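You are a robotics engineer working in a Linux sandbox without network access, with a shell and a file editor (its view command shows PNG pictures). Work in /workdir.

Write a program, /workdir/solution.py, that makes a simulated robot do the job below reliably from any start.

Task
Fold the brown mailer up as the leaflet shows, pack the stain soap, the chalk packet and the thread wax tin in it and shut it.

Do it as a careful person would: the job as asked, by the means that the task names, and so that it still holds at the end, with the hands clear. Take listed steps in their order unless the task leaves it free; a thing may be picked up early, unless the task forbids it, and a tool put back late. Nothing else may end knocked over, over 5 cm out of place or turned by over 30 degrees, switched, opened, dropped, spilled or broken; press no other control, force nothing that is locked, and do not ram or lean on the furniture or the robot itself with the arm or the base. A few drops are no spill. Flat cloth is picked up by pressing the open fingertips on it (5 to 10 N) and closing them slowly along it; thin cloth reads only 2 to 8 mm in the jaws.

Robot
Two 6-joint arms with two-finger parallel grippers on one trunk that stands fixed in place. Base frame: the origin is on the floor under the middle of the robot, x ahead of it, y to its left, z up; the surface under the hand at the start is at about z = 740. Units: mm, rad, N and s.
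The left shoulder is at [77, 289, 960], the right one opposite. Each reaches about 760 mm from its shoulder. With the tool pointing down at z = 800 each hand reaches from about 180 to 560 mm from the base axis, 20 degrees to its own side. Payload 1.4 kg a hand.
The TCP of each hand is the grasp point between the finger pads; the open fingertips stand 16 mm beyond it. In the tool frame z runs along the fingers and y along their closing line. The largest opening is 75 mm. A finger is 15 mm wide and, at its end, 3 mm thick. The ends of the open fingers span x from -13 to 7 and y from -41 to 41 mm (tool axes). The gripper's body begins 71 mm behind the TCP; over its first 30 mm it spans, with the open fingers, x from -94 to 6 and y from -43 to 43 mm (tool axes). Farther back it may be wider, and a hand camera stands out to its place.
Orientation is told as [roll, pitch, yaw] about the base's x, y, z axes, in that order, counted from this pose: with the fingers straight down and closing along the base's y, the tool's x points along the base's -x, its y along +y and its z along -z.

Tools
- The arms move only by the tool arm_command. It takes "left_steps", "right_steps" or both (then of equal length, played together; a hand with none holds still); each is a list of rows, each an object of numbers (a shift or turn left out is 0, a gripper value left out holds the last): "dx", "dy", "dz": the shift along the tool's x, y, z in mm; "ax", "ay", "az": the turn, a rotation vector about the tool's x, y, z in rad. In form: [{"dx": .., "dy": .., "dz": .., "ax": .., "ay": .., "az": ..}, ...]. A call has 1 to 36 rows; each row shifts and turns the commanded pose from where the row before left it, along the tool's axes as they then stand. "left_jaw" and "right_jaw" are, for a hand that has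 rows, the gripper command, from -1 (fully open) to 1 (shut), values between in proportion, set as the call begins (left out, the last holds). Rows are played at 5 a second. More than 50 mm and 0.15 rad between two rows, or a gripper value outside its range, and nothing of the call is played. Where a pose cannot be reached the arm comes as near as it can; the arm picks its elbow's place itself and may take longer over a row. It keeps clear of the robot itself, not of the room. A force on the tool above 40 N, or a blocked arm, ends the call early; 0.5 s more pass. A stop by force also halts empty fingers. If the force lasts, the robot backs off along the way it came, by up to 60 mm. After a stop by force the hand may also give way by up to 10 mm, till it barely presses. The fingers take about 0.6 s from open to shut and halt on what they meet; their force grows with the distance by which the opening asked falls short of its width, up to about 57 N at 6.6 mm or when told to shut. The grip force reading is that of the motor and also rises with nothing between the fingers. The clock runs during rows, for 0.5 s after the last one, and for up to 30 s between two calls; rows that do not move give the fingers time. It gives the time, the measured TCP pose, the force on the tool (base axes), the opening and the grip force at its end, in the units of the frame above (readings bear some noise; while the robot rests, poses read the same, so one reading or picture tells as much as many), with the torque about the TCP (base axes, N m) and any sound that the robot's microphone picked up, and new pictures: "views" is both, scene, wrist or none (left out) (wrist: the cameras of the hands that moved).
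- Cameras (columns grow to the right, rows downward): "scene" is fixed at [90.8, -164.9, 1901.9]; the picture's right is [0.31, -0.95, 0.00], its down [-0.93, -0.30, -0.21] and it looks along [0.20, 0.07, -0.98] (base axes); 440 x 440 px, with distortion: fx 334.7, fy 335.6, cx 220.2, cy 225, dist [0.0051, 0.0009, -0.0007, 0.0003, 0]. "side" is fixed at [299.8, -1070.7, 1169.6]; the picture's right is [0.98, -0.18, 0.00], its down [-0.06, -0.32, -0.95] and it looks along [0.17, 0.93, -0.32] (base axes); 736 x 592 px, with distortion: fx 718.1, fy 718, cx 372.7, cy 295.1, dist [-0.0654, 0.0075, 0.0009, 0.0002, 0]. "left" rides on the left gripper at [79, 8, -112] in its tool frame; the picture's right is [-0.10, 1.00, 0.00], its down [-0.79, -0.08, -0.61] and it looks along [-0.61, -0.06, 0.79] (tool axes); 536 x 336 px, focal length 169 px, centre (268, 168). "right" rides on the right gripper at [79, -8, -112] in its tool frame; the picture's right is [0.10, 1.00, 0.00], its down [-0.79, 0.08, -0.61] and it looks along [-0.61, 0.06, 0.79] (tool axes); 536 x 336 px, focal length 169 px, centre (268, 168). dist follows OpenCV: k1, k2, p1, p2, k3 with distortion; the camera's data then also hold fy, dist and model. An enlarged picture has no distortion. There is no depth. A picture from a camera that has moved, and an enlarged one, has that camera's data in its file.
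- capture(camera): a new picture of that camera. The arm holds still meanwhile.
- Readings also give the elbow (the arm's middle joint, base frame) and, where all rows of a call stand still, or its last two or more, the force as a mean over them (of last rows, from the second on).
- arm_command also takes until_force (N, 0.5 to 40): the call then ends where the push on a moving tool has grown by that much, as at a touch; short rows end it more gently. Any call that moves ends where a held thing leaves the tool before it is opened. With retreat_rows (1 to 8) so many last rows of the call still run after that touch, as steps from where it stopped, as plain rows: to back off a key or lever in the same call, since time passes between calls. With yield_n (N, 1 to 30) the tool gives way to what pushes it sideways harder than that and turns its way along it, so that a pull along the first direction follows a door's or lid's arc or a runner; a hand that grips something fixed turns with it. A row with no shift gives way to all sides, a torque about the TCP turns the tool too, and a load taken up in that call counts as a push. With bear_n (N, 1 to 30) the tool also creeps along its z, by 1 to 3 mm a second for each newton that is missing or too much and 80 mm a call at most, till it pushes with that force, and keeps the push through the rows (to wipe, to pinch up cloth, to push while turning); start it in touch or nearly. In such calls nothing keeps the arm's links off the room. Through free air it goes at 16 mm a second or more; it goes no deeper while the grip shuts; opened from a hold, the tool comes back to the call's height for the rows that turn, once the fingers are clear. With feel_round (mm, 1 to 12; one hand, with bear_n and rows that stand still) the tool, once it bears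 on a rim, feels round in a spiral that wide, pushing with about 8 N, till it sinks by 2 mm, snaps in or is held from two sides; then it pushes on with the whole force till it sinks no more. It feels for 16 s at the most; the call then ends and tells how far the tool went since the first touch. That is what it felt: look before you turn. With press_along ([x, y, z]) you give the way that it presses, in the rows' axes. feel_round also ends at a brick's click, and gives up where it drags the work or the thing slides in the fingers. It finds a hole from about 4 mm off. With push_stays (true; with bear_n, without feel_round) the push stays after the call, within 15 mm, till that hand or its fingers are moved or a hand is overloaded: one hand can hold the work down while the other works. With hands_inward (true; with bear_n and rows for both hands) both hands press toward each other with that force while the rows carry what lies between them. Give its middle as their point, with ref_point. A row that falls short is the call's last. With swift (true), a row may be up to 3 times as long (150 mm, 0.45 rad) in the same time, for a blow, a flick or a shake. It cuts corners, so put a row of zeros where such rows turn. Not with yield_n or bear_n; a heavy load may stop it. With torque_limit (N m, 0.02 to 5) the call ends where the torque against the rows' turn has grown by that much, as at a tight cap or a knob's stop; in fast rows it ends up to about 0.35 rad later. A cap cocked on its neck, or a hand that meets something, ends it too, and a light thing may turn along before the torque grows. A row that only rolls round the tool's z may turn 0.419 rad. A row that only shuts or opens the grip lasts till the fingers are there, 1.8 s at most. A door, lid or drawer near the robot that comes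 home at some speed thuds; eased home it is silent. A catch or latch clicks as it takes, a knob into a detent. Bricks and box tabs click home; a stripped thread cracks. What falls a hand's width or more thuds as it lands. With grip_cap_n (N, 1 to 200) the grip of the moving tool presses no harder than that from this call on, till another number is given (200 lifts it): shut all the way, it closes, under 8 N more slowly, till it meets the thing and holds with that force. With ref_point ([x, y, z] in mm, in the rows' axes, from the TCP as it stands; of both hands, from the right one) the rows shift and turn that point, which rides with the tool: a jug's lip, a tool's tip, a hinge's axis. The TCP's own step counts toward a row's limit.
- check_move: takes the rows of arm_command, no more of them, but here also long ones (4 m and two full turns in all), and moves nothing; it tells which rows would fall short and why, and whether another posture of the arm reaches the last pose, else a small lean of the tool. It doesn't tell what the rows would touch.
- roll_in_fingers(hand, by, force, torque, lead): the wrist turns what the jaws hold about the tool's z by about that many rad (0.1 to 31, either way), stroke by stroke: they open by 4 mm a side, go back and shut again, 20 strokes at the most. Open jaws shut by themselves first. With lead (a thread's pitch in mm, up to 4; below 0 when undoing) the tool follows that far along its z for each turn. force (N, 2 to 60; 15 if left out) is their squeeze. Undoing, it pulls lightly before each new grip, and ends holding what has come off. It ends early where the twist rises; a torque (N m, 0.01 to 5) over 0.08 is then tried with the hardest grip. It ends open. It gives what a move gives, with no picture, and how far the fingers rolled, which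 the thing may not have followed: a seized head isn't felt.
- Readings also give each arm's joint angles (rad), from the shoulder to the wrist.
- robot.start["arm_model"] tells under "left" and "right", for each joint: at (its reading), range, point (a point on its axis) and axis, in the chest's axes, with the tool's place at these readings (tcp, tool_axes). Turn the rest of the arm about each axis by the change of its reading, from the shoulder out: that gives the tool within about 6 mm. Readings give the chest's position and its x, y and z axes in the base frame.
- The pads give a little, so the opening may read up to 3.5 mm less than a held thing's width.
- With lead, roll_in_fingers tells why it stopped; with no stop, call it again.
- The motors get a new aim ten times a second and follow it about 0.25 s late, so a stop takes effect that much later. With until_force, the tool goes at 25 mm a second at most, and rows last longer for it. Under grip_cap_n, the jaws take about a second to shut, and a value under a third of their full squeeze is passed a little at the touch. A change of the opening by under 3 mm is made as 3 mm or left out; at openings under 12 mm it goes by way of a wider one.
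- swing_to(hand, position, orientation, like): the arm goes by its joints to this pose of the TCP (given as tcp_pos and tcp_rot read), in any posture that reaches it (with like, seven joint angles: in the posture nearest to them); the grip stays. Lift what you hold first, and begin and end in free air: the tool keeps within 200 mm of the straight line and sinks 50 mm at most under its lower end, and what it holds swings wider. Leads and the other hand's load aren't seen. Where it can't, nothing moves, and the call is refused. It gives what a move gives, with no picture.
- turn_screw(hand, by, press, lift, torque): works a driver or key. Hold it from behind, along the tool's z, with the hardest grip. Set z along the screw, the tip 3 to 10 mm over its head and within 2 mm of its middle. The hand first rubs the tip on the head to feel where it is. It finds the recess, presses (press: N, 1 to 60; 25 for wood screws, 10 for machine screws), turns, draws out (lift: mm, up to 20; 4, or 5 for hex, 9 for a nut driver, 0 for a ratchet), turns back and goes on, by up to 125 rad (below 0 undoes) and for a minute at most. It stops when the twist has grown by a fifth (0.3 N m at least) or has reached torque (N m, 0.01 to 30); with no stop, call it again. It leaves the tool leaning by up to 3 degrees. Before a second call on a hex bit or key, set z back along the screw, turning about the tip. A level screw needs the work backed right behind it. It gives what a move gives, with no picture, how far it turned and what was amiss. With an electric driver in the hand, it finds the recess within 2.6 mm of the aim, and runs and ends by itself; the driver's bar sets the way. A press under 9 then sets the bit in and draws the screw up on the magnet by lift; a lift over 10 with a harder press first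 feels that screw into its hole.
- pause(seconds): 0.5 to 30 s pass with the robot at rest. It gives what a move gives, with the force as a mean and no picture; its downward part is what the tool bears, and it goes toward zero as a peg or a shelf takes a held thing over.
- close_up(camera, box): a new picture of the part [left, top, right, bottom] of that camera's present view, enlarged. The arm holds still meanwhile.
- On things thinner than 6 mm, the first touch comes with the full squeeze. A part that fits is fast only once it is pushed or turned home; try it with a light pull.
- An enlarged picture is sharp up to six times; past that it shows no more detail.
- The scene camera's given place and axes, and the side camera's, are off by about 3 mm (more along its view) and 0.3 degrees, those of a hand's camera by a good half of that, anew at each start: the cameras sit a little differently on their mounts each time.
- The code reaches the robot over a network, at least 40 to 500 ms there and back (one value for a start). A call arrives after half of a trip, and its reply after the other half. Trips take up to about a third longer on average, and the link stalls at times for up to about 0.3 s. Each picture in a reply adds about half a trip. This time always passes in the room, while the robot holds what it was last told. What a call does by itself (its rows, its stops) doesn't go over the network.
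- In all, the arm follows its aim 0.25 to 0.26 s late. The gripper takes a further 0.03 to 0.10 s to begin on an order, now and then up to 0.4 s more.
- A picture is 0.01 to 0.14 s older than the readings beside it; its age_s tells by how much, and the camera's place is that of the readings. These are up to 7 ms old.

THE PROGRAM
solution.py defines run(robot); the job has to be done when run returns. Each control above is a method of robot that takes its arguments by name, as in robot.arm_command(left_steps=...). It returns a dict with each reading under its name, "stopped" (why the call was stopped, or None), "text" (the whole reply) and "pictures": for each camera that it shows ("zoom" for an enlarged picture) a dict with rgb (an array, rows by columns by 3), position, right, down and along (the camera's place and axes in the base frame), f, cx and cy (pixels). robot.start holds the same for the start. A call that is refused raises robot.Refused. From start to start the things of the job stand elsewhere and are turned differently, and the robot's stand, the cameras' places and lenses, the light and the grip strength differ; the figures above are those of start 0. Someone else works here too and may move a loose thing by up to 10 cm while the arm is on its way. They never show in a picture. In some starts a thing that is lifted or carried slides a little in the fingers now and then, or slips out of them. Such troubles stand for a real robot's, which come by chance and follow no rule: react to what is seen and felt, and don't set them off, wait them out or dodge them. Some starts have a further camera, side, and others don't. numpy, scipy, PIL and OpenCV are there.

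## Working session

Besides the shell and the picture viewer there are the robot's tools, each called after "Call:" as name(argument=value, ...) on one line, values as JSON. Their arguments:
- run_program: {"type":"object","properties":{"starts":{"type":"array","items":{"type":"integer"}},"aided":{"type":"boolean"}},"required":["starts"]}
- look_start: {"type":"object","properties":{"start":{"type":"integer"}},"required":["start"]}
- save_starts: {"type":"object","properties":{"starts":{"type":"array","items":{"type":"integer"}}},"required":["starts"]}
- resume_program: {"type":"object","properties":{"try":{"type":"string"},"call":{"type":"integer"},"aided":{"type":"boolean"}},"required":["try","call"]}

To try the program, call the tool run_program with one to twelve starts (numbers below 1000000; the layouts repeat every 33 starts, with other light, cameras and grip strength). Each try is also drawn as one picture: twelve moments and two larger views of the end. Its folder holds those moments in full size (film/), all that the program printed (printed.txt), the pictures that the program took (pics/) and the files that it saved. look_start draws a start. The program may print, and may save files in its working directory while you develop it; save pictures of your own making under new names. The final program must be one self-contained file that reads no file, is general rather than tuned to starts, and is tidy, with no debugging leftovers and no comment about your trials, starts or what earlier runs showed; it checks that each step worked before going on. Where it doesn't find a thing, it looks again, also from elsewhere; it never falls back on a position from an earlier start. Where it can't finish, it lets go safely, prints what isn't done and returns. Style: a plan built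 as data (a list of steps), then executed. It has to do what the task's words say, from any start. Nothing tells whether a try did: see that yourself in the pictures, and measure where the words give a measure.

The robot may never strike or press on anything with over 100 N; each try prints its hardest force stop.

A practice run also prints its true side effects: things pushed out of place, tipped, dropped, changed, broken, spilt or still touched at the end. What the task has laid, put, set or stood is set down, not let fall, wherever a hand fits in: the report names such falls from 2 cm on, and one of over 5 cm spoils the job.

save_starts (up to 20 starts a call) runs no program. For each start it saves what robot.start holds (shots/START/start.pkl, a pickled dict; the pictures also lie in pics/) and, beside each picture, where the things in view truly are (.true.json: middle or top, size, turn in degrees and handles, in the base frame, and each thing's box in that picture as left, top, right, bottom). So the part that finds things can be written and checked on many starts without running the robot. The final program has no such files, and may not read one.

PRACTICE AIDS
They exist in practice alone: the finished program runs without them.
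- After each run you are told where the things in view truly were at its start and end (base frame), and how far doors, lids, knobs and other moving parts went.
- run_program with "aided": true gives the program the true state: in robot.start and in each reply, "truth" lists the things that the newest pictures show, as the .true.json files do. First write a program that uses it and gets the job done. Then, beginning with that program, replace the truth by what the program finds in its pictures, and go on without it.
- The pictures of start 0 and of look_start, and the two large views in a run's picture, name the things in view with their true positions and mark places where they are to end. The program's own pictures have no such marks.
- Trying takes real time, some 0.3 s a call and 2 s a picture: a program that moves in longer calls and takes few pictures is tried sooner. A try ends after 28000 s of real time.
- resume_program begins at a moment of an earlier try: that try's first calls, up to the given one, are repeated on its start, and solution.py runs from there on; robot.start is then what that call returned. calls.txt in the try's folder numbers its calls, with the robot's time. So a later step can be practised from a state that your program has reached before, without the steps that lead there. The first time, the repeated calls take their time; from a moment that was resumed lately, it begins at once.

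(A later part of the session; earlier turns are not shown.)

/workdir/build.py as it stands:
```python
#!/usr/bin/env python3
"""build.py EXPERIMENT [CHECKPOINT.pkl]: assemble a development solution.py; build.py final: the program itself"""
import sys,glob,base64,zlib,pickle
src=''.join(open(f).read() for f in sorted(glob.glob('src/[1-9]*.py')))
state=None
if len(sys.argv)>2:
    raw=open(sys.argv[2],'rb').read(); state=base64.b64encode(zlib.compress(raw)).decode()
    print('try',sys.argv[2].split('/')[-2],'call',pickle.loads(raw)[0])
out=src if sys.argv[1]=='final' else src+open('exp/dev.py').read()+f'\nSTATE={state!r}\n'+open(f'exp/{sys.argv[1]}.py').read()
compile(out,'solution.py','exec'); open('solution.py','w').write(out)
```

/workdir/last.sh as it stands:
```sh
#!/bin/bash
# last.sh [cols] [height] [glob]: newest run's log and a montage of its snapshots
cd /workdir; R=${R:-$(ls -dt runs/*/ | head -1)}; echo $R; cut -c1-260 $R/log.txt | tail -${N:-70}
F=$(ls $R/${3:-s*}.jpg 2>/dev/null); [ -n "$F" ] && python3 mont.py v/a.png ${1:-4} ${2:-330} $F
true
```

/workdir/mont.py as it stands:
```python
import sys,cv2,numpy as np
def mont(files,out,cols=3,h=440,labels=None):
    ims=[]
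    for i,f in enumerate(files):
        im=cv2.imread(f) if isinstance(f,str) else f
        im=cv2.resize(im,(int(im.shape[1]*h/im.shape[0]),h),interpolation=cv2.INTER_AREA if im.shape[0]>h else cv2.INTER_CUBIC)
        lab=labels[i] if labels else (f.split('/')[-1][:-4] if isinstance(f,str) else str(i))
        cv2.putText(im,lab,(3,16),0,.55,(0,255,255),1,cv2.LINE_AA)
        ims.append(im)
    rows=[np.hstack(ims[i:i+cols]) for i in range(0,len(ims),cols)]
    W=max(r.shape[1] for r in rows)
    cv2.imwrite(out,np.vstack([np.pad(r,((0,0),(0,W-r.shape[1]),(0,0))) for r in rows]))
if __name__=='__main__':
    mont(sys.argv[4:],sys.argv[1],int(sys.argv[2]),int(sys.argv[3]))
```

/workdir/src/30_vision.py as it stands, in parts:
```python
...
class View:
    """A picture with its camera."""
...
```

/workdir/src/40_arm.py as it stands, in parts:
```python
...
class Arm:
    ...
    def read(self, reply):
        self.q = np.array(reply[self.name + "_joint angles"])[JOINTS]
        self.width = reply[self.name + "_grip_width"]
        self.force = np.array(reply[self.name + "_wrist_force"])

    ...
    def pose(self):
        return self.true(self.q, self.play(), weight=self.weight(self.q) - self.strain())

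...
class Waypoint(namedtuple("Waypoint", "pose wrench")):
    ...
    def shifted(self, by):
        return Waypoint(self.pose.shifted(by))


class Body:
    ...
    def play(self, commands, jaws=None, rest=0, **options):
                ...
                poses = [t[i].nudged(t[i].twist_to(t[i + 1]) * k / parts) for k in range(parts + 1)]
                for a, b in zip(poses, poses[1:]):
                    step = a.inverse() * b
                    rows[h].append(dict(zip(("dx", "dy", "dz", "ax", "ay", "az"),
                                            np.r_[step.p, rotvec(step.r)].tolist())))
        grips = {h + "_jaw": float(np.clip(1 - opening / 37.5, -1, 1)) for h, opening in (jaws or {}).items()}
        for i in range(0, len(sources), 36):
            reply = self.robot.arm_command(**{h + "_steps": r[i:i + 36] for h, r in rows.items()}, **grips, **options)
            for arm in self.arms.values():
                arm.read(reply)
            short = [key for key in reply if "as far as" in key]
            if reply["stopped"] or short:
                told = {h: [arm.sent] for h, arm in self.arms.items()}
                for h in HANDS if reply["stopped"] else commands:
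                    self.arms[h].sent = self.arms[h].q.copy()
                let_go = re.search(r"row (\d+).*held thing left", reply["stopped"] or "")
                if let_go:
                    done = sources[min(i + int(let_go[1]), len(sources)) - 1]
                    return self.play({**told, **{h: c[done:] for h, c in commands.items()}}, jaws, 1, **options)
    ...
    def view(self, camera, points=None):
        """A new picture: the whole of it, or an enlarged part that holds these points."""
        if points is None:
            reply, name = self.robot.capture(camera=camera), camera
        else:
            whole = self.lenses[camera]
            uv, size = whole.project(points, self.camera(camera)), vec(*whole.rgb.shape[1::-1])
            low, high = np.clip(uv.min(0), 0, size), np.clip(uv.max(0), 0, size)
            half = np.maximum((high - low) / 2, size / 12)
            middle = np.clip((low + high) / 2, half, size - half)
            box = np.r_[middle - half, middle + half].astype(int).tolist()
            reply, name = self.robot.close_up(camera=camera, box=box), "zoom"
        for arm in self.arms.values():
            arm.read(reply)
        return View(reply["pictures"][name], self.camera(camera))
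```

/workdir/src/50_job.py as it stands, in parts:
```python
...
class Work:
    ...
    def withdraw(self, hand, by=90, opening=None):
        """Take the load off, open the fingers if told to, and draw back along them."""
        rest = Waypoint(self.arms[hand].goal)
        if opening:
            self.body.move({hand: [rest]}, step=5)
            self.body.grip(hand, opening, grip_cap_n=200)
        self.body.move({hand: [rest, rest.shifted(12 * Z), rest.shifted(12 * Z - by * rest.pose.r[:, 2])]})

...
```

Call:
resume_program(try="059_start5", call=87, aided=true)

```text
start 5: the program crashed; ended at 163 s after 5 calls; force stops 0; side effects: order box is still touched; order box right side is still touched; picture: runs/060_start5/film.png
truly, at the start (base frame, mm): brown mailer middle [363.0, 83.0, 741.0], turned -95.0 degrees; stain soap middle [247.0, 310.0, 749.0], turned 161.0 degrees; brown mailer inside top [367.0, 83.0, 743.0], turned -95.0 degrees; chalk packet middle [417.0, 389.0, 748.0], turned -141.0 degrees; thread wax tin middle [329.0, -319.0, 748.0], turned -90.0 degrees; brown mailer right front ear middle [257.0, -35.0, 741.0], turned to -0.0 degrees (shut 90.0, open 0.0); brown mailer right outer wall middle [350.0, -54.0, 741.0], turned to 0.0 degrees (shut 90.0, open 0.0); brown mailer right wall top middle [346.0, -92.0, 741.0], turned to 0.0 degrees (shut 90.0, open 0.0); brown mailer front wall middle [267.0, 92.0, 741.0], turned to 0.0 degrees (shut 90.0, open 0.0); brown mailer right inner wall middle [343.0, -129.0, 741.0], turned to 0.0 degrees (shut 90.0, open 0.0); brown mailer left front ear middle [280.0, 219.0, 741.0], turned to -0.0 degrees (shut 90.0, open 0.0); brown mailer left outer wall middle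 [375.0, 221.0, 741.0], turned to 0.0 degrees (shut 90.0, open 0.0); brown mailer right back ear middle [445.0, -53.0, 741.0], turned to 0.0 degrees (shut 90.0, open 0.0); brown mailer left wall top middle [379.0, 258.0, 741.0], turned to 0.0 degrees (shut 90.0, open 0.0); brown mailer left inner wall middle [382.0, 295.0, 741.0], turned to 0.0 degrees (shut 90.0, open 0.0); brown mailer back wall middle [458.0, 74.0, 741.0], turned to -0.0 degrees (shut 90.0, open 0.0)
truly, at the end (base frame, mm): brown mailer middle [363.0, 83.0, 741.0], turned -95.0 degrees; stain soap middle [355.0, 486.0, 749.0], turned -146.0 degrees; brown mailer inside top [367.0, 83.0, 743.0], turned -95.0 degrees; chalk packet middle [473.0, 436.0, 748.0], turned -161.0 degrees; thread wax tin middle [387.0, -398.0, 748.0], turned -103.0 degrees; brown mailer right outer wall middle [350.0, -54.0, 741.0], turned to -0.0 degrees (shut 90.0, open 0.0); brown mailer right wall top middle [346.0, -92.0, 741.0], turned to 0.3 degrees (shut 90.0, open 0.0); brown mailer right back ear middle [445.0, -53.0, 742.0], turned to 0.0 degrees (shut 90.0, open 0.0); brown mailer left outer wall middle [375.0, 221.0, 741.0], turned to 0.0 degrees (shut 90.0, open 0.0); brown mailer right inner wall middle [343.0, -129.0, 742.0], turned to -0.0 degrees (shut 90.0, open 0.0); brown mailer left back ear middle [469.0, 201.0, 741.0], turned to 0.0 degrees (shut 90.0, open 0.0); brown mailer left wall top middle [379.0, 258.0, 742.0], turned to -0.0 degrees (shut 90.0, open 0.0); brown mailer back wall middle [458.0, 74.0, 741.0], turned to 0.0 degrees (shut 90.0, open 0.0); brown mailer left front ear middle [280.0, 219.0, 742.0], turned to 0.0 degrees (shut 90.0, open 0.0); brown mailer right front ear middle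 [257.0, -35.0, 742.0], turned to -0.0 degrees (shut 90.0, open 0.0); brown mailer left inner wall middle [382.0, 295.0, 742.0], turned to -0.0 degrees (shut 90.0, open 0.0)
truly, parts that move: brown mailer right front ear turns from 90 (shut) to 0 (open) degrees: -0 at the start, -0 to -0 on the way, -0 at the end; brown mailer right outer wall turns from 90 (shut) to 0 (open) degrees: 0 at the start, 0 to 0 on the way, -0 at the end; brown mailer right wall top turns from 90 (shut) to 0 (open) degrees: 0 at the start, 0 to 0.3 on the way, 0.3 at the end; brown mailer front wall turns from 90 (shut) to 0 (open) degrees: 0 at the start, 0 to 0 on the way, 0 at the end; brown mailer right inner wall turns from 90 (shut) to 0 (open) degrees: 0 at the start, 0 to 0 on the way, -0 at the end; brown mailer left front ear turns from 90 (shut) to 0 (open) degrees: -0 at the start, -0 to -0 on the way, 0 at the end; brown mailer left outer wall turns from 90 (shut) to 0 (open) degrees: 0 at the start, 0 to 0 on the way, 0 at the end; brown mailer right back ear turns from 90 (shut) to 0 (open) degrees: 0 at the start, 0 to 0 on the way, 0 at the end
Traceback (most recent call last):
  File "solution.py", line 1731, in run
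    try: experiment(work,nxt)
         ~~~~~~~~~~^^^^^^^^^^
  File "solution.py", line 1750, in experiment
    b.move({h:[at(h,0,10),at(h,0,0,-F*Z)] for h in HANDS},step=12); a=pos(); t0={h:work.arms[h].pose().p for h in HANDS}
                                                                      ~~~^^
  File "solution.py", line 1741, in pos
    b.view('scene',work.box(cuboid((-230,-120,0),(230,200,0)))); m=things(b.robot.pic).get('brown mailer'); return m and vec(*m['centre'][:2],m['yaw'])
    ~~~~~~^^^^^^^^^^^^^^^^^^^^^^^^^^^^^^^^^^^^^^^^^^^^^^^^^^^^^
  File "solution.py", line 746, in view
    arm.read(reply)
    ~~~~~~~~^^^^^^^
  File "solution.py", line 500, in read
    self.q = np.array(reply[self.name + "_joint angles"])[JOINTS]
                      ~~~~~^^^^^^^^^^^^^^^^^^^^^^^^^^^^^
KeyError: 'left_joint angles'

During handling of the above exception, another exception occurred:

Traceback (most recent call last):
  File "solution.py", line 1735, in run
    if work.box: where(work,*HANDS); truth(work,'crash')
                                     ~~~~~^^^^^^^^^^^^^^
  File "solution.py", line 1653, in truth
    if scene or 'side' not in work.sidecam: v=work.body.view('scene',work.box(cuboid((-230,-120,0),(230,200,0)))); T=things(work.body.robot.pic); snap(tag,v.rgb)
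                                              ~~~~~~~~~~~~~~^^^^^^^^^^^^^^^^^^^^^^^^^^^^^^^^^^^^^^^^^^^^^^^^^^^^^
  File "solution.py", line 746, in view
    arm.read(reply)
    ~~~~~~~~^^^^^^^
  File "solution.py", line 500, in read
    self.q = np.array(reply[self.name + "_joint angles"])[JOINTS]
                      ~~~~~^^^^^^^^^^^^^^^^^^^^^^^^^^^^^
KeyError: 'left_joint angles'
```

```bash
cd /workdir; ./last.sh
```

```text
runs/060_start5/
['stopped', 'text', 'taken', 'truth', 'pictures']
Traceback (most recent call last):
  File "solution.py", line 1731, in run
    try: experiment(work,nxt)
         ~~~~~~~~~~^^^^^^^^^^
  File "solution.py", line 1750, in experiment
    b.move({h:[at(h,0,10),at(h,0,0,-F*Z)] for h in HANDS},step=12); a=pos(); t0={h:work.arms[h].pose().p for h in HANDS}
                                                                      ~~~^^
  File "solution.py", line 1741, in pos
    b.view('scene',work.box(cuboid((-230,-120,0),(230,200,0)))); m=things(b.robot.pic).get('brown mailer'); return m and vec(*m['centre'][:2],m['yaw'])
    ~~~~~~^^^^^^^^^^^^^^^^^^^^^^^^^^^^^^^^^^^^^^^^^^^^^^^^^^^^^
  File "solution.py", line 746, in view
    arm.read(reply)
    ~~~~~~~~^^^^^^^
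  File "solution.py", line 500, in read
    self.q = np.array(reply[self.name + "_joint angles"])[JOINTS]
                      ~~~~~^^^^^^^^^^^^^^^^^^^^^^^^^^^^^
KeyError: 'left_joint angles'

     l tip [-75.   30.6   4.6] miss [-5.2 -6.2  1.6] read [  1.4   1.6 -15.8] felt [  0.7   1.1 -12.6] w 0.0
     r tip [147.7  42.1   3.4] miss [ 7.6 -4.8  0.4] read [ -0.2   0.1 -14.3] felt [ -0.8   0.6 -11.3] w 0.0
```

```bash
cd /workdir && python3 - <<'E'
s=open('src/40_arm.py').read()
s=s.replace('''        for arm in self.arms.values():
            arm.read(reply)
        return View(''','''        return View(''')
open('src/40_arm.py','w').write(s)
s=open('src/50_job.py').read()
s=s.replace("rest.shifted(12 * Z - by * rest.pose.r[:, 2])]})","rest.shifted(12 * Z - by * rest.pose.r[:, 2])]}, rest=2)")
open('src/50_job.py','w').write(s)
E
sed -i '/capture(camera/d' exp/trac.py; python3 build.py trac runs/059_start5/ck_slide_blank.pkl
```

```text
try 059_start5 call 87
```

Call:
resume_program(try="059_start5", call=87, aided=true)

```text
start 5: the program ran to its end; ended at 211 s after 36 calls; force stops 1, the hardest at 40 N; side effects: order box is still touched; order box right side is still touched; picture: runs/061_start5/film.png
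truly, at the start (base frame, mm): brown mailer middle [363.0, 83.0, 741.0], turned -95.0 degrees; stain soap middle [247.0, 310.0, 749.0], turned 161.0 degrees; brown mailer inside top [367.0, 83.0, 743.0], turned -95.0 degrees; chalk packet middle [417.0, 389.0, 748.0], turned -141.0 degrees; thread wax tin middle [329.0, -319.0, 748.0], turned -90.0 degrees; brown mailer right front ear middle [257.0, -35.0, 741.0], turned to -0.0 degrees (shut 90.0, open 0.0); brown mailer right outer wall middle [350.0, -54.0, 741.0], turned to 0.0 degrees (shut 90.0, open 0.0); brown mailer right wall top middle [346.0, -92.0, 741.0], turned to 0.0 degrees (shut 90.0, open 0.0); brown mailer front wall middle [267.0, 92.0, 741.0], turned to 0.0 degrees (shut 90.0, open 0.0); brown mailer right inner wall middle [343.0, -129.0, 741.0], turned to 0.0 degrees (shut 90.0, open 0.0); brown mailer left front ear middle [280.0, 219.0, 741.0], turned to -0.0 degrees (shut 90.0, open 0.0); brown mailer left outer wall middle [375.0, 221.0, 741.0], turned to 0.0 degrees (shut 90.0, open 0.0); brown mailer right back ear middle [445.0, -53.0, 741.0], turned to 0.0 degrees (shut 90.0, open 0.0); brown mailer left wall top middle [379.0, 258.0, 741.0], turned to 0.0 degrees (shut 90.0, open 0.0); brown mailer left inner wall middle [382.0, 295.0, 741.0], turned to 0.0 degrees (shut 90.0, open 0.0); brown mailer back wall middle [458.0, 74.0, 741.0], turned to -0.0 degrees (shut 90.0, open 0.0)
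truly, at the end (base frame, mm): brown mailer middle [380.0, 120.0, 741.0], turned -101.0 degrees; stain soap middle [355.0, 486.0, 749.0], turned -146.0 degrees; brown mailer inside top [383.0, 119.0, 743.0], turned -101.0 degrees; chalk packet middle [473.0, 436.0, 748.0], turned -161.0 degrees; thread wax tin middle [387.0, -398.0, 748.0], turned -103.0 degrees; brown mailer right outer wall middle [354.0, -16.0, 741.0], turned to -0.0 degrees (shut 90.0, open 0.0); brown mailer right wall top middle [347.0, -53.0, 742.0], turned to 0.9 degrees (shut 90.0, open 0.0); brown mailer left outer wall middle [405.0, 256.0, 742.0], turned to 0.0 degrees (shut 90.0, open 0.0); brown mailer right back ear middle [449.0, -23.0, 742.0], turned to 0.3 degrees (shut 90.0, open 0.0); brown mailer right inner wall middle [340.0, -89.0, 742.0], turned to 0.2 degrees (shut 90.0, open 0.0); brown mailer left wall top middle [412.0, 293.0, 742.0], turned to 0.0 degrees (shut 90.0, open 0.0); brown mailer left front ear middle [310.0, 263.0, 742.0], turned to 0.0 degrees (shut 90.0, open 0.0); brown mailer left back ear middle [496.0, 228.0, 742.0], turned to 0.1 degrees (shut 90.0, open 0.0); brown mailer front wall middle [285.0, 138.0, 742.0], turned to 0.1 degrees (shut 90.0, open 0.0); brown mailer right front ear middle [263.0, 12.0, 742.0], turned to 0.0 degrees (shut 90.0, open 0.0); brown mailer back wall middle [474.0, 102.0, 742.0], turned to 0.0 degrees (shut 90.0, open 0.0)
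truly, parts that move: brown mailer right front ear turns from 90 (shut) to 0 (open) degrees: -0 at the start, -0 to 0.1 on the way, 0 at the end; brown mailer right outer wall turns from 90 (shut) to 0 (open) degrees: 0 at the start, 0 to 0 on the way, -0 at the end; brown mailer right wall top turns from 90 (shut) to 0 (open) degrees: 0 at the start, 0 to 0.9 on the way, 0.9 at the end; brown mailer front wall turns from 90 (shut) to 0 (open) degrees: 0 at the start, 0 to 0.2 on the way, 0.1 at the end; brown mailer right inner wall turns from 90 (shut) to 0 (open) degrees: 0 at the start, 0 to 0.2 on the way, 0.2 at the end; brown mailer left front ear turns from 90 (shut) to 0 (open) degrees: -0 at the start, -0 to -0 on the way, 0 at the end; brown mailer left outer wall turns from 90 (shut) to 0 (open) degrees: 0 at the start, 0 to 0.1 on the way, 0 at the end; brown mailer right back ear turns from 90 (shut) to 0 (open) degrees: 0 at the start, 0 to 0.3 on the way, 0.3 at the end
```

```bash
cd /workdir; ./last.sh
```

```text
runs/061_start5/
base blank [ 4. 43. -1.] left [ 4.9 55.4  0.2] F [ 2.8 -5.7  6.5] felt [  0.2   4.8 -11.2] right [ 2.1 47.7  0.1] F [-2.8 -9.1 15. ] felt [  1.2   7.7 -14.1]
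open blank [  4. -42.  -2.] left [  6.6 -61.7   0.9] F [-3.4  5.6 12.3] felt [  1.1  -5.6 -12.9] right [ -0.5 -64.3   0.6] F [2.  7.5 7.8] felt [  1.8  -3.8 -13.5]
vert blank [ 1. 52.  0.] left [ 7.5 67.2  0.1] F [ 4.4 -5.3  8.9] felt [ -0.6   3.9 -10.5] right [ 1.4 63.2 -0.1] F [-3.9 -9.8 11.8] felt [ 0.   4.6 -8.5]
vertopen blank [ -1. -46.  -2.] left [  3.2 -62.   -0.5] F [-4.8  6.9 12.1] felt [  0.   -4.5 -11. ] right [ -4.5 -64.6   1.5] F [3.2 8.  7. ] felt [ 0.1 -4.4 -8.7]
light blank [ 7. 41.  0.] left [ 9.  51.9  0.7] F [ 2.8 -3.2  4.2] felt [ 0.1  2.4 -5. ] right [ 7.7 53.3  0.8] F [-3.7 -7.3  7.9] felt [ 0.7  3.9 -6.7]
   note 121 ['stopped in row 7 (right hand): the force on the tool passed its limit at 40 N (the readings are from after the stop); the commanded pose is now the measured one']
Traceback (most recent call last):
  File "solution.py", line 1729, in run
    try: experiment(work,nxt)
         ~~~~~~~~~~^^^^^^^^^^
  File "solution.py", line 1748, in experiment
    b.move({h:[at(h,1,0,-F*Z+F/2*d),at(h,60,0,-F*Z+F/2*d)] for h in HANDS},step=step); c=pos()
    ~~~~~~^^^^^^^^^^^^^^^^^^^^^^^^^^^^^^^^^^^^^^^^^^^^^^^^^^^^^^^^^^^^^^^^^^^^^^^^^^^
  File "solution.py", line 716, in move
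    self.drive(plans, **options)
    ~~~~~~~~~~^^^^^^^^^^^^^^^^^^
  File "solution.py", line 683, in drive
    self.play(commands, **options)
    ~~~~~~~~~^^^^^^^^^^^^^^^^^^^^^
  File "solution.py", line 669, in play
    raise Failed(f"an arm was stopped: {reply['stopped'] or short}")
<run_path>.Failed: an arm was stopped: stopped in row 7 (right hand): the force on the tool passed its limit at 40 N (the readings are from after the stop); the commanded pose is now the measured one

     l tip [-117.5   24.4    4.4] miss [0. 0. 0.] read [-1.1 -0.8 -3.9] felt [ 0.   0.1 -1.4] w 0.0
     r tip [106.   34.1   4.1] miss [0. 0. 0.] read [-3.8 -0.2 -4.1] felt [-0.1  0.1 -1.1] w 9.8
[123] crash:  | box 380 120 -101 tilt 0 err -23.3 -36.0 5.5
```

```bash
cd /workdir; ls; wc -l src/*; cat src/10_base.py src/20_mailer.py src/25_items.py
```

```text
build.py
dry.py
drys.sh
exp
last.sh
mont.py
old
pics
runs
shots
solution.py
src
start0
tools
v
  102 src/10_base.py
   79 src/20_mailer.py
   21 src/25_items.py
  188 src/30_vision.py
   64 src/35_find.py
  291 src/40_arm.py
  294 src/50_job.py
  182 src/60_items.py
  327 src/70_fold.py
   21 src/80_plan.py
   23 src/90_run.py
 1592 total
"""Folds a roll-end mailer from its flat blank, packs three things in it and shuts it.

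Units are mm, N and degrees; joint angles and rotation vectors are in rad.
"""
import re
from collections import namedtuple
from itertools import product

import cv2
import numpy as np
from scipy.optimize import least_squares

TABLE = 740.0
HANDS = ("left", "right")
CAMERAS = ("scene", *HANDS)
X, Y, Z = np.eye(3)


class Failed(Exception):
    """A step could not be done."""


# ---------------------------------------------------------------- geometry

def vec(*v):
    return np.array(v, float)


def unit(v):
    return np.asarray(v, float) / np.linalg.norm(v)


def rot(v):
    """Rotation matrix of a rotation vector."""
    return cv2.Rodrigues(np.asarray(v, float))[0]


def rotvec(m):
    v = vec(m[2, 1] - m[1, 2], m[0, 2] - m[2, 0], m[1, 0] - m[0, 1]) / 2
    s, c = np.linalg.norm(v), (np.trace(m) - 1) / 2
    if c < -0.99:
        return cv2.Rodrigues(m)[0].ravel()
    return v if s < 1e-9 else v / s * np.arctan2(s, c)


def turn(axis, degrees):
    return rot(np.asarray(axis, float) * np.radians(degrees))


def wrap(degrees):
    return (degrees + 180) % 360 - 180


class Pose:
    """A rigid placement: position p and rotation r."""

    def __init__(self, p=(0, 0, 0), r=np.eye(3)):
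        self.p, self.r = np.array(p, float), np.array(r, float)

    def __mul__(self, other):
        return Pose(self.p + self.r @ other.p, self.r @ other.r)

    def __call__(self, points):
        return np.asarray(points, float) @ self.r.T + self.p

    def inverse(self):
        return Pose(-self.r.T @ self.p, self.r.T)

    def shifted(self, by):
        return Pose(self.p + by, self.r)

    def nudged(self, twist):
        return Pose(self.p + twist[:3], rot(twist[3:]) @ self.r)

    def twist_to(self, other):
        return np.r_[other.p - self.p, rotvec(other.r @ self.r.T)]

    @property
    def yaw(self):
        return azimuth(self.r[:, 0])


def hinge(point, axis, degrees):
    r = turn(axis, degrees)
    return Pose(point - r @ point, r)


def on_table(x, y, yaw):
    return Pose((x, y, TABLE), turn(Z, yaw))


def azimuth(v):
    return np.degrees(np.arctan2(v[1], v[0]))


def spaced(first, last, step):
    """Evenly spaced values from first to last, at most a step apart."""
    return np.linspace(first, last, max(1, int(np.ceil(abs(last - first) / step))) + 1)


def cuboid(low, high):
    return np.array(list(product(*zip(low, high))), float)


# ---------------------------------------------------------------- the mailer
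# Its frame lies on the table under the middle of the floor panel: x runs to
# the right side wall, y to the back wall. Outlines are those of the flat blank.

CARD = 3.0


def _mirrored(outline):
    return [(-x, y) for x, y in outline[::-1]]


def _panels():
    """name -> (parent, point on the crease, axis of folding up, outline)"""
    front = [(0, -119.6), (5.5, -121), (9.7, -125.3), (11, -130.5), (100.2, -130.5), (100.2, -61.5)]
    tuck = [(87.4, 250), (87.4, 291.5), (85.8, 299.6), (80.6, 307), (73.8, 311.4), (65.7, 313)]
    ear = [(100.2, 64.9), (153.5, 64.9), (157.4, 68.7), (157.4, 112.7), (132, 126.5), (100.2, 128.3)]
    panels = {
        "floor": (None, None, None, [(103.3, -61.5), (103.3, 61.5), (-103.3, 61.5), (-103.3, -61.5)]),
        "front": ("floor", (0, -61.5), -X, front + _mirrored(front[1:])),
        "back": ("floor", (0, 61.5), X, [(100.2, 61.5), (100.2, 130.6), (-100.2, 130.6), (-100.2, 61.5)]),
        "lid": ("back", (0, 130.6), X, [(92.6, 130.6), (92.6, 250), (-92.6, 250), (-92.6, 130.6)]),
        "tuck": ("lid", (0, 250), X, tuck + _mirrored(tuck)),
    }
    sided = {
        "front ear": ("front", 100, [(x, -y) for x, y in ear[::-1]]),
        "back ear": ("back", 100, ear),
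        "wing": ("lid", 92.3, [(92.6, 133.7), (101, 134.8), (111, 138.3), (121, 145), (133, 157),
                               (143, 169.4), (151.9, 183.8), (151.9, 222.4), (92.6, 243.8)]),
        "outer": ("floor", 103.3, [(103.3, -62.8), (172.4, -62.8), (172.4, 62.8), (103.3, 62.8)]),
        "top": ("{} outer", 172.4, [(172.4, -59), (179.2, -58.8), (179.2, 58.8), (172.4, 59)]),
        "inner": ("{} top", 179.2, [(179.2, -58.8), (246, -55.7), (246, -44.3), (249, -42), (249, -22.5),
                                    (246, -20.2), (246, 20.2), (249, 22.5), (249, 42), (246, 44.3),
                                    (246, 55.7), (179.2, 58.8)]),
    }
    for side, sign in (("left", -1), ("right", 1)):
        for name, (parent, x, outline) in sided.items():
            panels[f"{side} {name}"] = (parent.format(side), (sign * x, 0), -sign * Y,
                                        outline if sign > 0 else _mirrored(outline))
    return panels


PANELS = _panels()


def panel_poses(base, angles):
    """Where each panel's part of the flat blank lies with the creases at these angles."""
    poses = {"floor": base}
    for name, (parent, point, axis, _) in PANELS.items():
        if parent:
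            poses[name] = poses[parent] * hinge(vec(*point, CARD / 2), axis, angles.get(name, 0))
    return poses


def rim_samples(outline, spacing):
    """Points along a counter-clockwise outline, with their outward normals."""
    points, normals = [], []
    for a, b in zip(outline, outline[1:] + outline[:1]):
        a, b = vec(*a, 0), vec(*b, 0)
        length = np.linalg.norm(b - a)
        if length > 6:
            n = max(1, int(length / spacing))
            along = (b - a) / length
            points += [a + along * (1.5 + (length - 3) * (i + 0.5) / n) for i in range(n)]
            normals += [np.cross(along, Z)] * n
    return np.array(points).reshape(-1, 3), np.array(normals).reshape(-1, 3)


def _blank_rim():
    polygons = [np.array(p[3], np.float32) for p in PANELS.values()]
    samples = [rim_samples(p[3], 4) for p in PANELS.values()]
    points, normals = (np.concatenate(s) for s in zip(*samples))
    free = [all(cv2.pointPolygonTest(g, tuple(p[:2]), False) < 0 for g in polygons)
            for p in points + 5 * normals]
    return points[free] + CARD * Z, normals[free]


BLANK_RIM = _blank_rim()


# ---------------------------------------------------------------- the things to pack
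# A thing's frame lies under its middle with x along its length. Colours are ranges of the log ratios of red and
# of blue to green. It is set down at `spot` in the mailer's frame, by a hand that leans and rolls clear of the walls.

Item = namedtuple("Item", "name length width height red blue spot lean roll")

SOAP = Item("stain soap", 72, 46, 18, (-0.34, 0.0), (-1.0, -0.33), (-55, 4), 30, 18)
CHALK = Item("chalk packet", 56, 50, 17, (-1.5, -0.2), (0.22, 1.5), (3, -16), 21, 0)
TIN = Item("thread wax tin", 52, 52, 17, (0.55, 2.5), (-0.5, 0.3), (57, 24), 38, -20)
ITEMS = (SOAP, CHALK, TIN)


def gap_to(item, pose, points):
    """How far points lie outside a thing's footprint."""
    d = np.abs(pose.inverse()(points)[..., :2])
    if item.length == item.width:
        return np.linalg.norm(d, axis=-1) - item.width / 2
    d = d - vec(item.length, item.width) / 2
    return np.linalg.norm(np.maximum(d, 0), axis=-1) + np.minimum(d.max(-1), 0)
```

```bash
cd /workdir; cat src/30_vision.py src/35_find.py
```

```text
# ---------------------------------------------------------------- pictures

class View:
    """A picture with its camera."""

    def __init__(self, picture, pose=None):
        self.rgb = picture["rgb"]
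        self.focal = vec(picture["f"], picture.get("fy", picture["f"]))
        self.centre = vec(picture["cx"], picture["cy"]) - 0.5
        self.dist = picture.get("dist")
        u, _, v = np.linalg.svd(np.array([picture[k] for k in ("right", "down", "along")], float).T)
        self.pose = pose or Pose(picture["position"], u @ v)
        self.smooth = cv2.GaussianBlur(self.rgb.astype(np.float32), (0, 0), 0.7)

    def project(self, points, pose=None):
        d = (pose or self.pose).inverse()(points)
        xy = d[..., :2] / np.maximum(d[..., 2:], 1)
        if self.dist is not None:
            k1, k2, p1, p2, k3 = self.dist
            x, y = xy[..., 0], xy[..., 1]
            r2 = np.minimum(x * x + y * y, 2)
            k = 1 + k1 * r2 + k2 * r2 ** 2 + k3 * r2 ** 3
            xy = np.stack([x * k + 2 * p1 * x * y + p2 * (r2 + 2 * x * x),
                           y * k + p1 * (r2 + 2 * y * y) + 2 * p2 * x * y], -1)
        return xy * self.focal + self.centre

    def inside(self, uv, margin=4):
        h, w = self.rgb.shape[:2]
        return ((uv > margin) & (uv < vec(w, h) - 1 - margin)).all(-1)

    def sample(self, uv, image=None):
        uv = uv.astype(np.float32)
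        return cv2.remap(self.smooth if image is None else image, uv[..., 0], uv[..., 1], cv2.INTER_LINEAR)


def chroma(rgb):
    """Log ratios of red and of blue to green."""
    logs = np.log(rgb + 4.0)
    return logs[..., 0] - logs[..., 1], logs[..., 2] - logs[..., 1]


def is_card(rgb):
    red, blue = chroma(rgb)
    return (red > -0.03) & (red < 0.36) & (blue < -0.12) & (blue > -0.6) & (rgb[..., 1] > 28)


def is_cloth(rgb):
    red, blue = chroma(rgb)
    return (red < -0.25) & (blue < -0.1) & (red < blue)


class TableMap:
    """A picture laid out on a level plane; rows run along x and columns along y."""

    def __init__(self, view, height, cell, low=(60, -760), high=(1000, 760)):
        self.cell, self.low = cell, vec(*low)
        xs, ys = np.meshgrid(*(np.arange(a, b, cell) for a, b in zip(low, high)), indexing="ij")
        self.points = np.stack([xs, ys, np.full_like(xs, height)], -1).astype(float)
        uv = view.project(self.points)
        self.rgb, self.seen = view.sample(uv), view.inside(uv, 1)

    def cells(self, points):
        """(column, row) of points."""
        return ((np.asarray(points)[..., :2] - self.low) / self.cell)[..., ::-1]


def search_blank(view):
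    """The rough pose of the flat blank, and the share of it that is seen as card."""
    plan = TableMap(view, TABLE + CARD, 5.0)
    card = is_card(plan.rgb) & plan.seen
    evidence = np.pad(card - 1.0 * (is_cloth(plan.rgb) & plan.seen), 75).astype(np.float32)
    best = (-np.inf, None, 0)
    for yaw in range(0, 360, 4):
        shape = np.zeros((151, 151), np.uint8)
        for panel in PANELS.values():
            corners = np.array(panel[3]) @ turn(Z, yaw)[:2, :2].T / plan.cell + 75
            cv2.fillPoly(shape, [np.round(corners[:, ::-1] * 16).astype(np.int32)], 1, shift=4)
        template = 2.0 * shape - cv2.dilate(shape, np.ones((9, 9), np.uint8))
        _, score, _, (col, row) = cv2.minMaxLoc(cv2.matchTemplate(evidence, template.astype(np.float32), cv2.TM_CCORR))
        if score > best[0]:
            share = (evidence[row:row + 151, col:col + 151][shape > 0] > 0).mean()
            best = (score, on_table(*plan.points[row, col, :2], yaw), share)
    return best[1:]


def image_normals(view, points, normals, tangents):
    uv = view.project(points)
    t = view.project(points + tangents) - uv
    n = np.stack([-t[:, 1], t[:, 0]], 1) / (np.linalg.norm(t, axis=1)[:, None] + 1e-9)
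    return uv, n * np.sign(((view.project(points + normals) - uv) * n).sum(1))[:, None]


def peak_offsets(strength, steps):
    """Place and height of each row's peak."""
    i = np.clip(strength.argmax(1), 1, strength.shape[1] - 2)
    a, b, c = (strength[np.arange(len(i)), i + k] for k in (-1, 0, 1))
    return steps[i] + (steps[1] - steps[0]) * np.clip(0.5 * (a - c) / np.minimum(a - 2 * b + c, -1e-3), -1, 1), b


def fit_to_blank(view, blank, reach, spread=(15, 0.1)):
    """Move the view's camera till the flat blank's rim lies on its picture.

    Returns the number of rim points that agree and the information matrix of the camera's pose.
    """
    points, normals = blank(BLANK_RIM[0]), BLANK_RIM[1] @ blank.r.T
    start, scale = view.pose, np.repeat(spread, 3)
    for span in [r for r in (25, 18, 12, 8, 5, 3, 2, 2) if r <= reach]:
        uv, n = image_normals(view, points, normals, np.cross(normals, Z))
        steps = np.arange(-span - 3, span + 3.01, 0.5)
        profile = view.sample(uv[:, None] + steps[None, :, None] * n[:, None])
        border = is_card(profile[:, :-12]) & is_cloth(profile[:, 12:])
        offset, height = peak_offsets((profile[:, 5:-7, 0] - profile[:, 7:-5, 0]) * border, steps[6:-6])
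        ok = (height > 5) & view.inside(uv) & (view.pose.inverse()(points)[:, 2] > 20)
        found = (uv + offset[:, None] * n)[ok]

        def misses(twist):
            pose = view.pose.nudged(twist)
            return np.r_[((view.project(points[ok], pose) - found) * n[ok]).sum(1), start.twist_to(pose) / scale]

        fit = least_squares(misses, np.zeros(6), loss="cauchy", f_scale=max(0.4, span / 5),
                            x_scale=np.repeat((300, 1), 3))
        view.pose = view.pose.nudged(fit.x)
    return int((np.abs(fit.fun[:-6]) < 0.6).sum()), fit.jac.T @ fit.jac


RIMS = {name: rim_samples(panel[3], 5) for name, panel in PANELS.items()}


def corners(name, pose, height):
    return pose([(x, y, height) for x, y in PANELS[name][3]])


def silhouette(view, poses):
    mask = np.zeros(view.rgb.shape[:2], np.uint8)
    for name, pose in poses.items():
        for height in (0, CARD / 2, CARD):
            uv = np.clip(view.project(corners(name, pose, height)), -4000, 4000)
            cv2.fillPoly(mask, [np.round(uv * 16).astype(np.int32)], 1, shift=4)
    return mask


def outline_points(view, poses):
    """The points of the panels' rims that bound the mailer's picture: panel -> (points, picture normals)."""
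    mask, found = silhouette(view, poses), {}
    for name, (points, normals) in RIMS.items():
        pose = poses[name]
        uv, n = image_normals(view, pose(points), normals @ pose.r.T, np.cross(normals, Z) @ pose.r.T)
        upper = view.project(pose(points + CARD * Z))
        top = ((upper - uv) * n).sum(1) > 0
        uv = np.where(top[:, None], upper, uv)
        free = view.inside(uv) & ~view.sample(uv[:, None] + vec(2.5, 5)[:, None] * n[:, None], mask).any(1)
        if free.any():
            found[name] = ((points + top[:, None] * CARD * Z)[free], n[free])
    return found


def border_offsets(view, uv, n, span):
    """How far along the normals card meets cloth, and where it does so at all."""
    steps = np.arange(-span - 3, span + 3.01, 0.5)
    profile = view.sample(uv[:, None] + steps[None, :, None] * n[:, None])
    border = is_card(profile[:, :-12]) & is_cloth(profile[:, 12:])
    offset, height = peak_offsets((profile[:, 5:-7, 0] - profile[:, 7:-5, 0]) * border, steps[6:-6])
    return offset, (height > 5) & view.inside(uv)


def fit_mailer(view, box, angles, loose=(), reach=18):
    """Move the mailer, and turn its loose creases, till its outline lies on the picture."""
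    def state(x):
        return on_table(*x[:3]), {**angles, **dict(zip(loose, x[3:]))}

    x = first = np.r_[box.p[:2], box.yaw, [angles.get(name, 0) for name in loose]]
    for span in [r for r in (40, 28, 18, 12, 8, 5, 3, 2) if r <= reach]:
        rim = outline_points(view, panel_poses(*state(x)))
        n = np.concatenate([normals for _, normals in rim.values()])

        def places(x):
            poses = panel_poses(*state(x))
            return view.project(np.concatenate([poses[name](points) for name, (points, _) in rim.items()]))

        uv = places(x)
        offset, ok = border_offsets(view, uv, n, span)
        found = uv + offset[:, None] * n
        fit = least_squares(lambda x: np.r_[((places(x) - found) * n).sum(1)[ok], (x - first) / 20], x,
                            loss="cauchy", f_scale=max(0.5, span / 5), max_nfev=8)
        x = fit.x
    return (*state(x), (np.abs(fit.fun[:ok.sum()]) < 1).sum() / len(ok))


def item_from_outline(item, hull, eye, floor):
    """The pose of a thing whose picture, laid on the plane of its top, has this outline; and the error in size."""
    yaw = cv2.minAreaRect(hull.astype(np.float32))[2]
    spread = (eye[2] - floor) / (eye[2] - floor - item.height)
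    fits = []
    for yaw in (yaw, yaw + 90):
        middle, error = np.zeros(2), 0
        for axis, size in zip(turn(Z, yaw)[:2, :2].T, (item.length, item.width)):
            low, high, foot = (hull @ axis).min(), (hull @ axis).max(), eye[:2] @ axis
            if foot < low:
                place, low = high - size / 2, foot + (low - foot) * spread
            elif foot > high:
                place, high = low + size / 2, foot + (high - foot) * spread
            else:
                place = (low + high) / 2
            middle, error = middle + place * axis, error + (high - low - size) ** 2
        fits.append((Pose((*middle, floor), turn(Z, yaw)), np.sqrt(error)))
    return min(fits, key=lambda fit: fit[1])


def find_item(view, item, low, high, floor=TABLE, tolerance=12):
    """The pose of a thing that lies flat between two corners, or None."""
    plan = TableMap(view, floor + item.height, 1.0, low, high)
    red, blue = chroma(plan.rgb)
    mask = (red > item.red[0]) & (red < item.red[1]) & (blue > item.blue[0]) & (blue < item.blue[1]) & plan.seen
    mask = cv2.morphologyEx(mask.astype(np.uint8), cv2.MORPH_OPEN, np.ones((5, 5), np.uint8))
    mask = cv2.morphologyEx(mask, cv2.MORPH_CLOSE, np.ones((11, 11), np.uint8))
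    white = (np.abs(red) < 0.1) & (np.abs(blue) < 0.12) & (plan.rgb[..., 1] > 140)
    found = [(None, tolerance)]
    for contour in cv2.findContours(mask, cv2.RETR_EXTERNAL, cv2.CHAIN_APPROX_SIMPLE)[0]:
        hull = cv2.convexHull(contour)
        ring = np.zeros_like(mask)
        if cv2.contourArea(hull) > 900 and white[cv2.polylines(ring, [hull], True, 1, 14) > mask].mean() < 0.35:
            found.append(item_from_outline(item, hull[:, 0, ::-1] + plan.low, view.pose.p, floor))
    return min(found, key=lambda fit: fit[1])[0]


class Table:
    """The cloth's extent, and how far each place is from the robot's column and from what stands at the back."""

    def __init__(self, view, blank):
        self.plan = plan = TableMap(view, TABLE, 5.0, (-100, -800), (1100, 800))
        cloth = is_cloth(plan.rgb) & plan.seen
        xs, ys = plan.points[cloth.sum(1) > 25, 0, 0], plan.points[0, cloth.sum(0) > 25, 1]
        if not (len(xs) and len(ys)):
            raise Failed("the table is not in the picture")
        self.low, self.high = vec(xs[0], ys[0]), vec(xs[-1], ys[-1])
        card = cv2.dilate(view.sample(view.project(plan.points), silhouette(view, panel_poses(blank, {}))), np.ones((7, 7))) > 0
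        behind = (plan.points[..., 0] > self.low[0] + 330) & (self.inset(plan.points) > 10)
        taken = cv2.morphologyEx((plan.seen & behind & ~cloth & ~card).astype(np.uint8), cv2.MORPH_OPEN, np.ones((4, 4)))
        _, labels, stats, _ = cv2.connectedComponentsWithStats(taken)
        taken = (taken > 0) & (stats[labels, cv2.CC_STAT_AREA] * plan.cell ** 2 > 6000)
        taken |= np.linalg.norm(plan.points[..., :2], axis=-1) < 100
        self.distances = cv2.distanceTransform((~taken).astype(np.uint8), cv2.DIST_L2, 5) * plan.cell

    def inset(self, points):
        """How far points lie inside the table's edges."""
        return np.minimum(points[..., :2] - self.low, self.high - points[..., :2]).min(-1)

    def room(self, points):
        cells = np.clip(np.round(self.plan.cells(points)), 0, np.array(self.distances.shape[::-1]) - 1).astype(int)
        return self.distances[cells[..., 1], cells[..., 0]]
```

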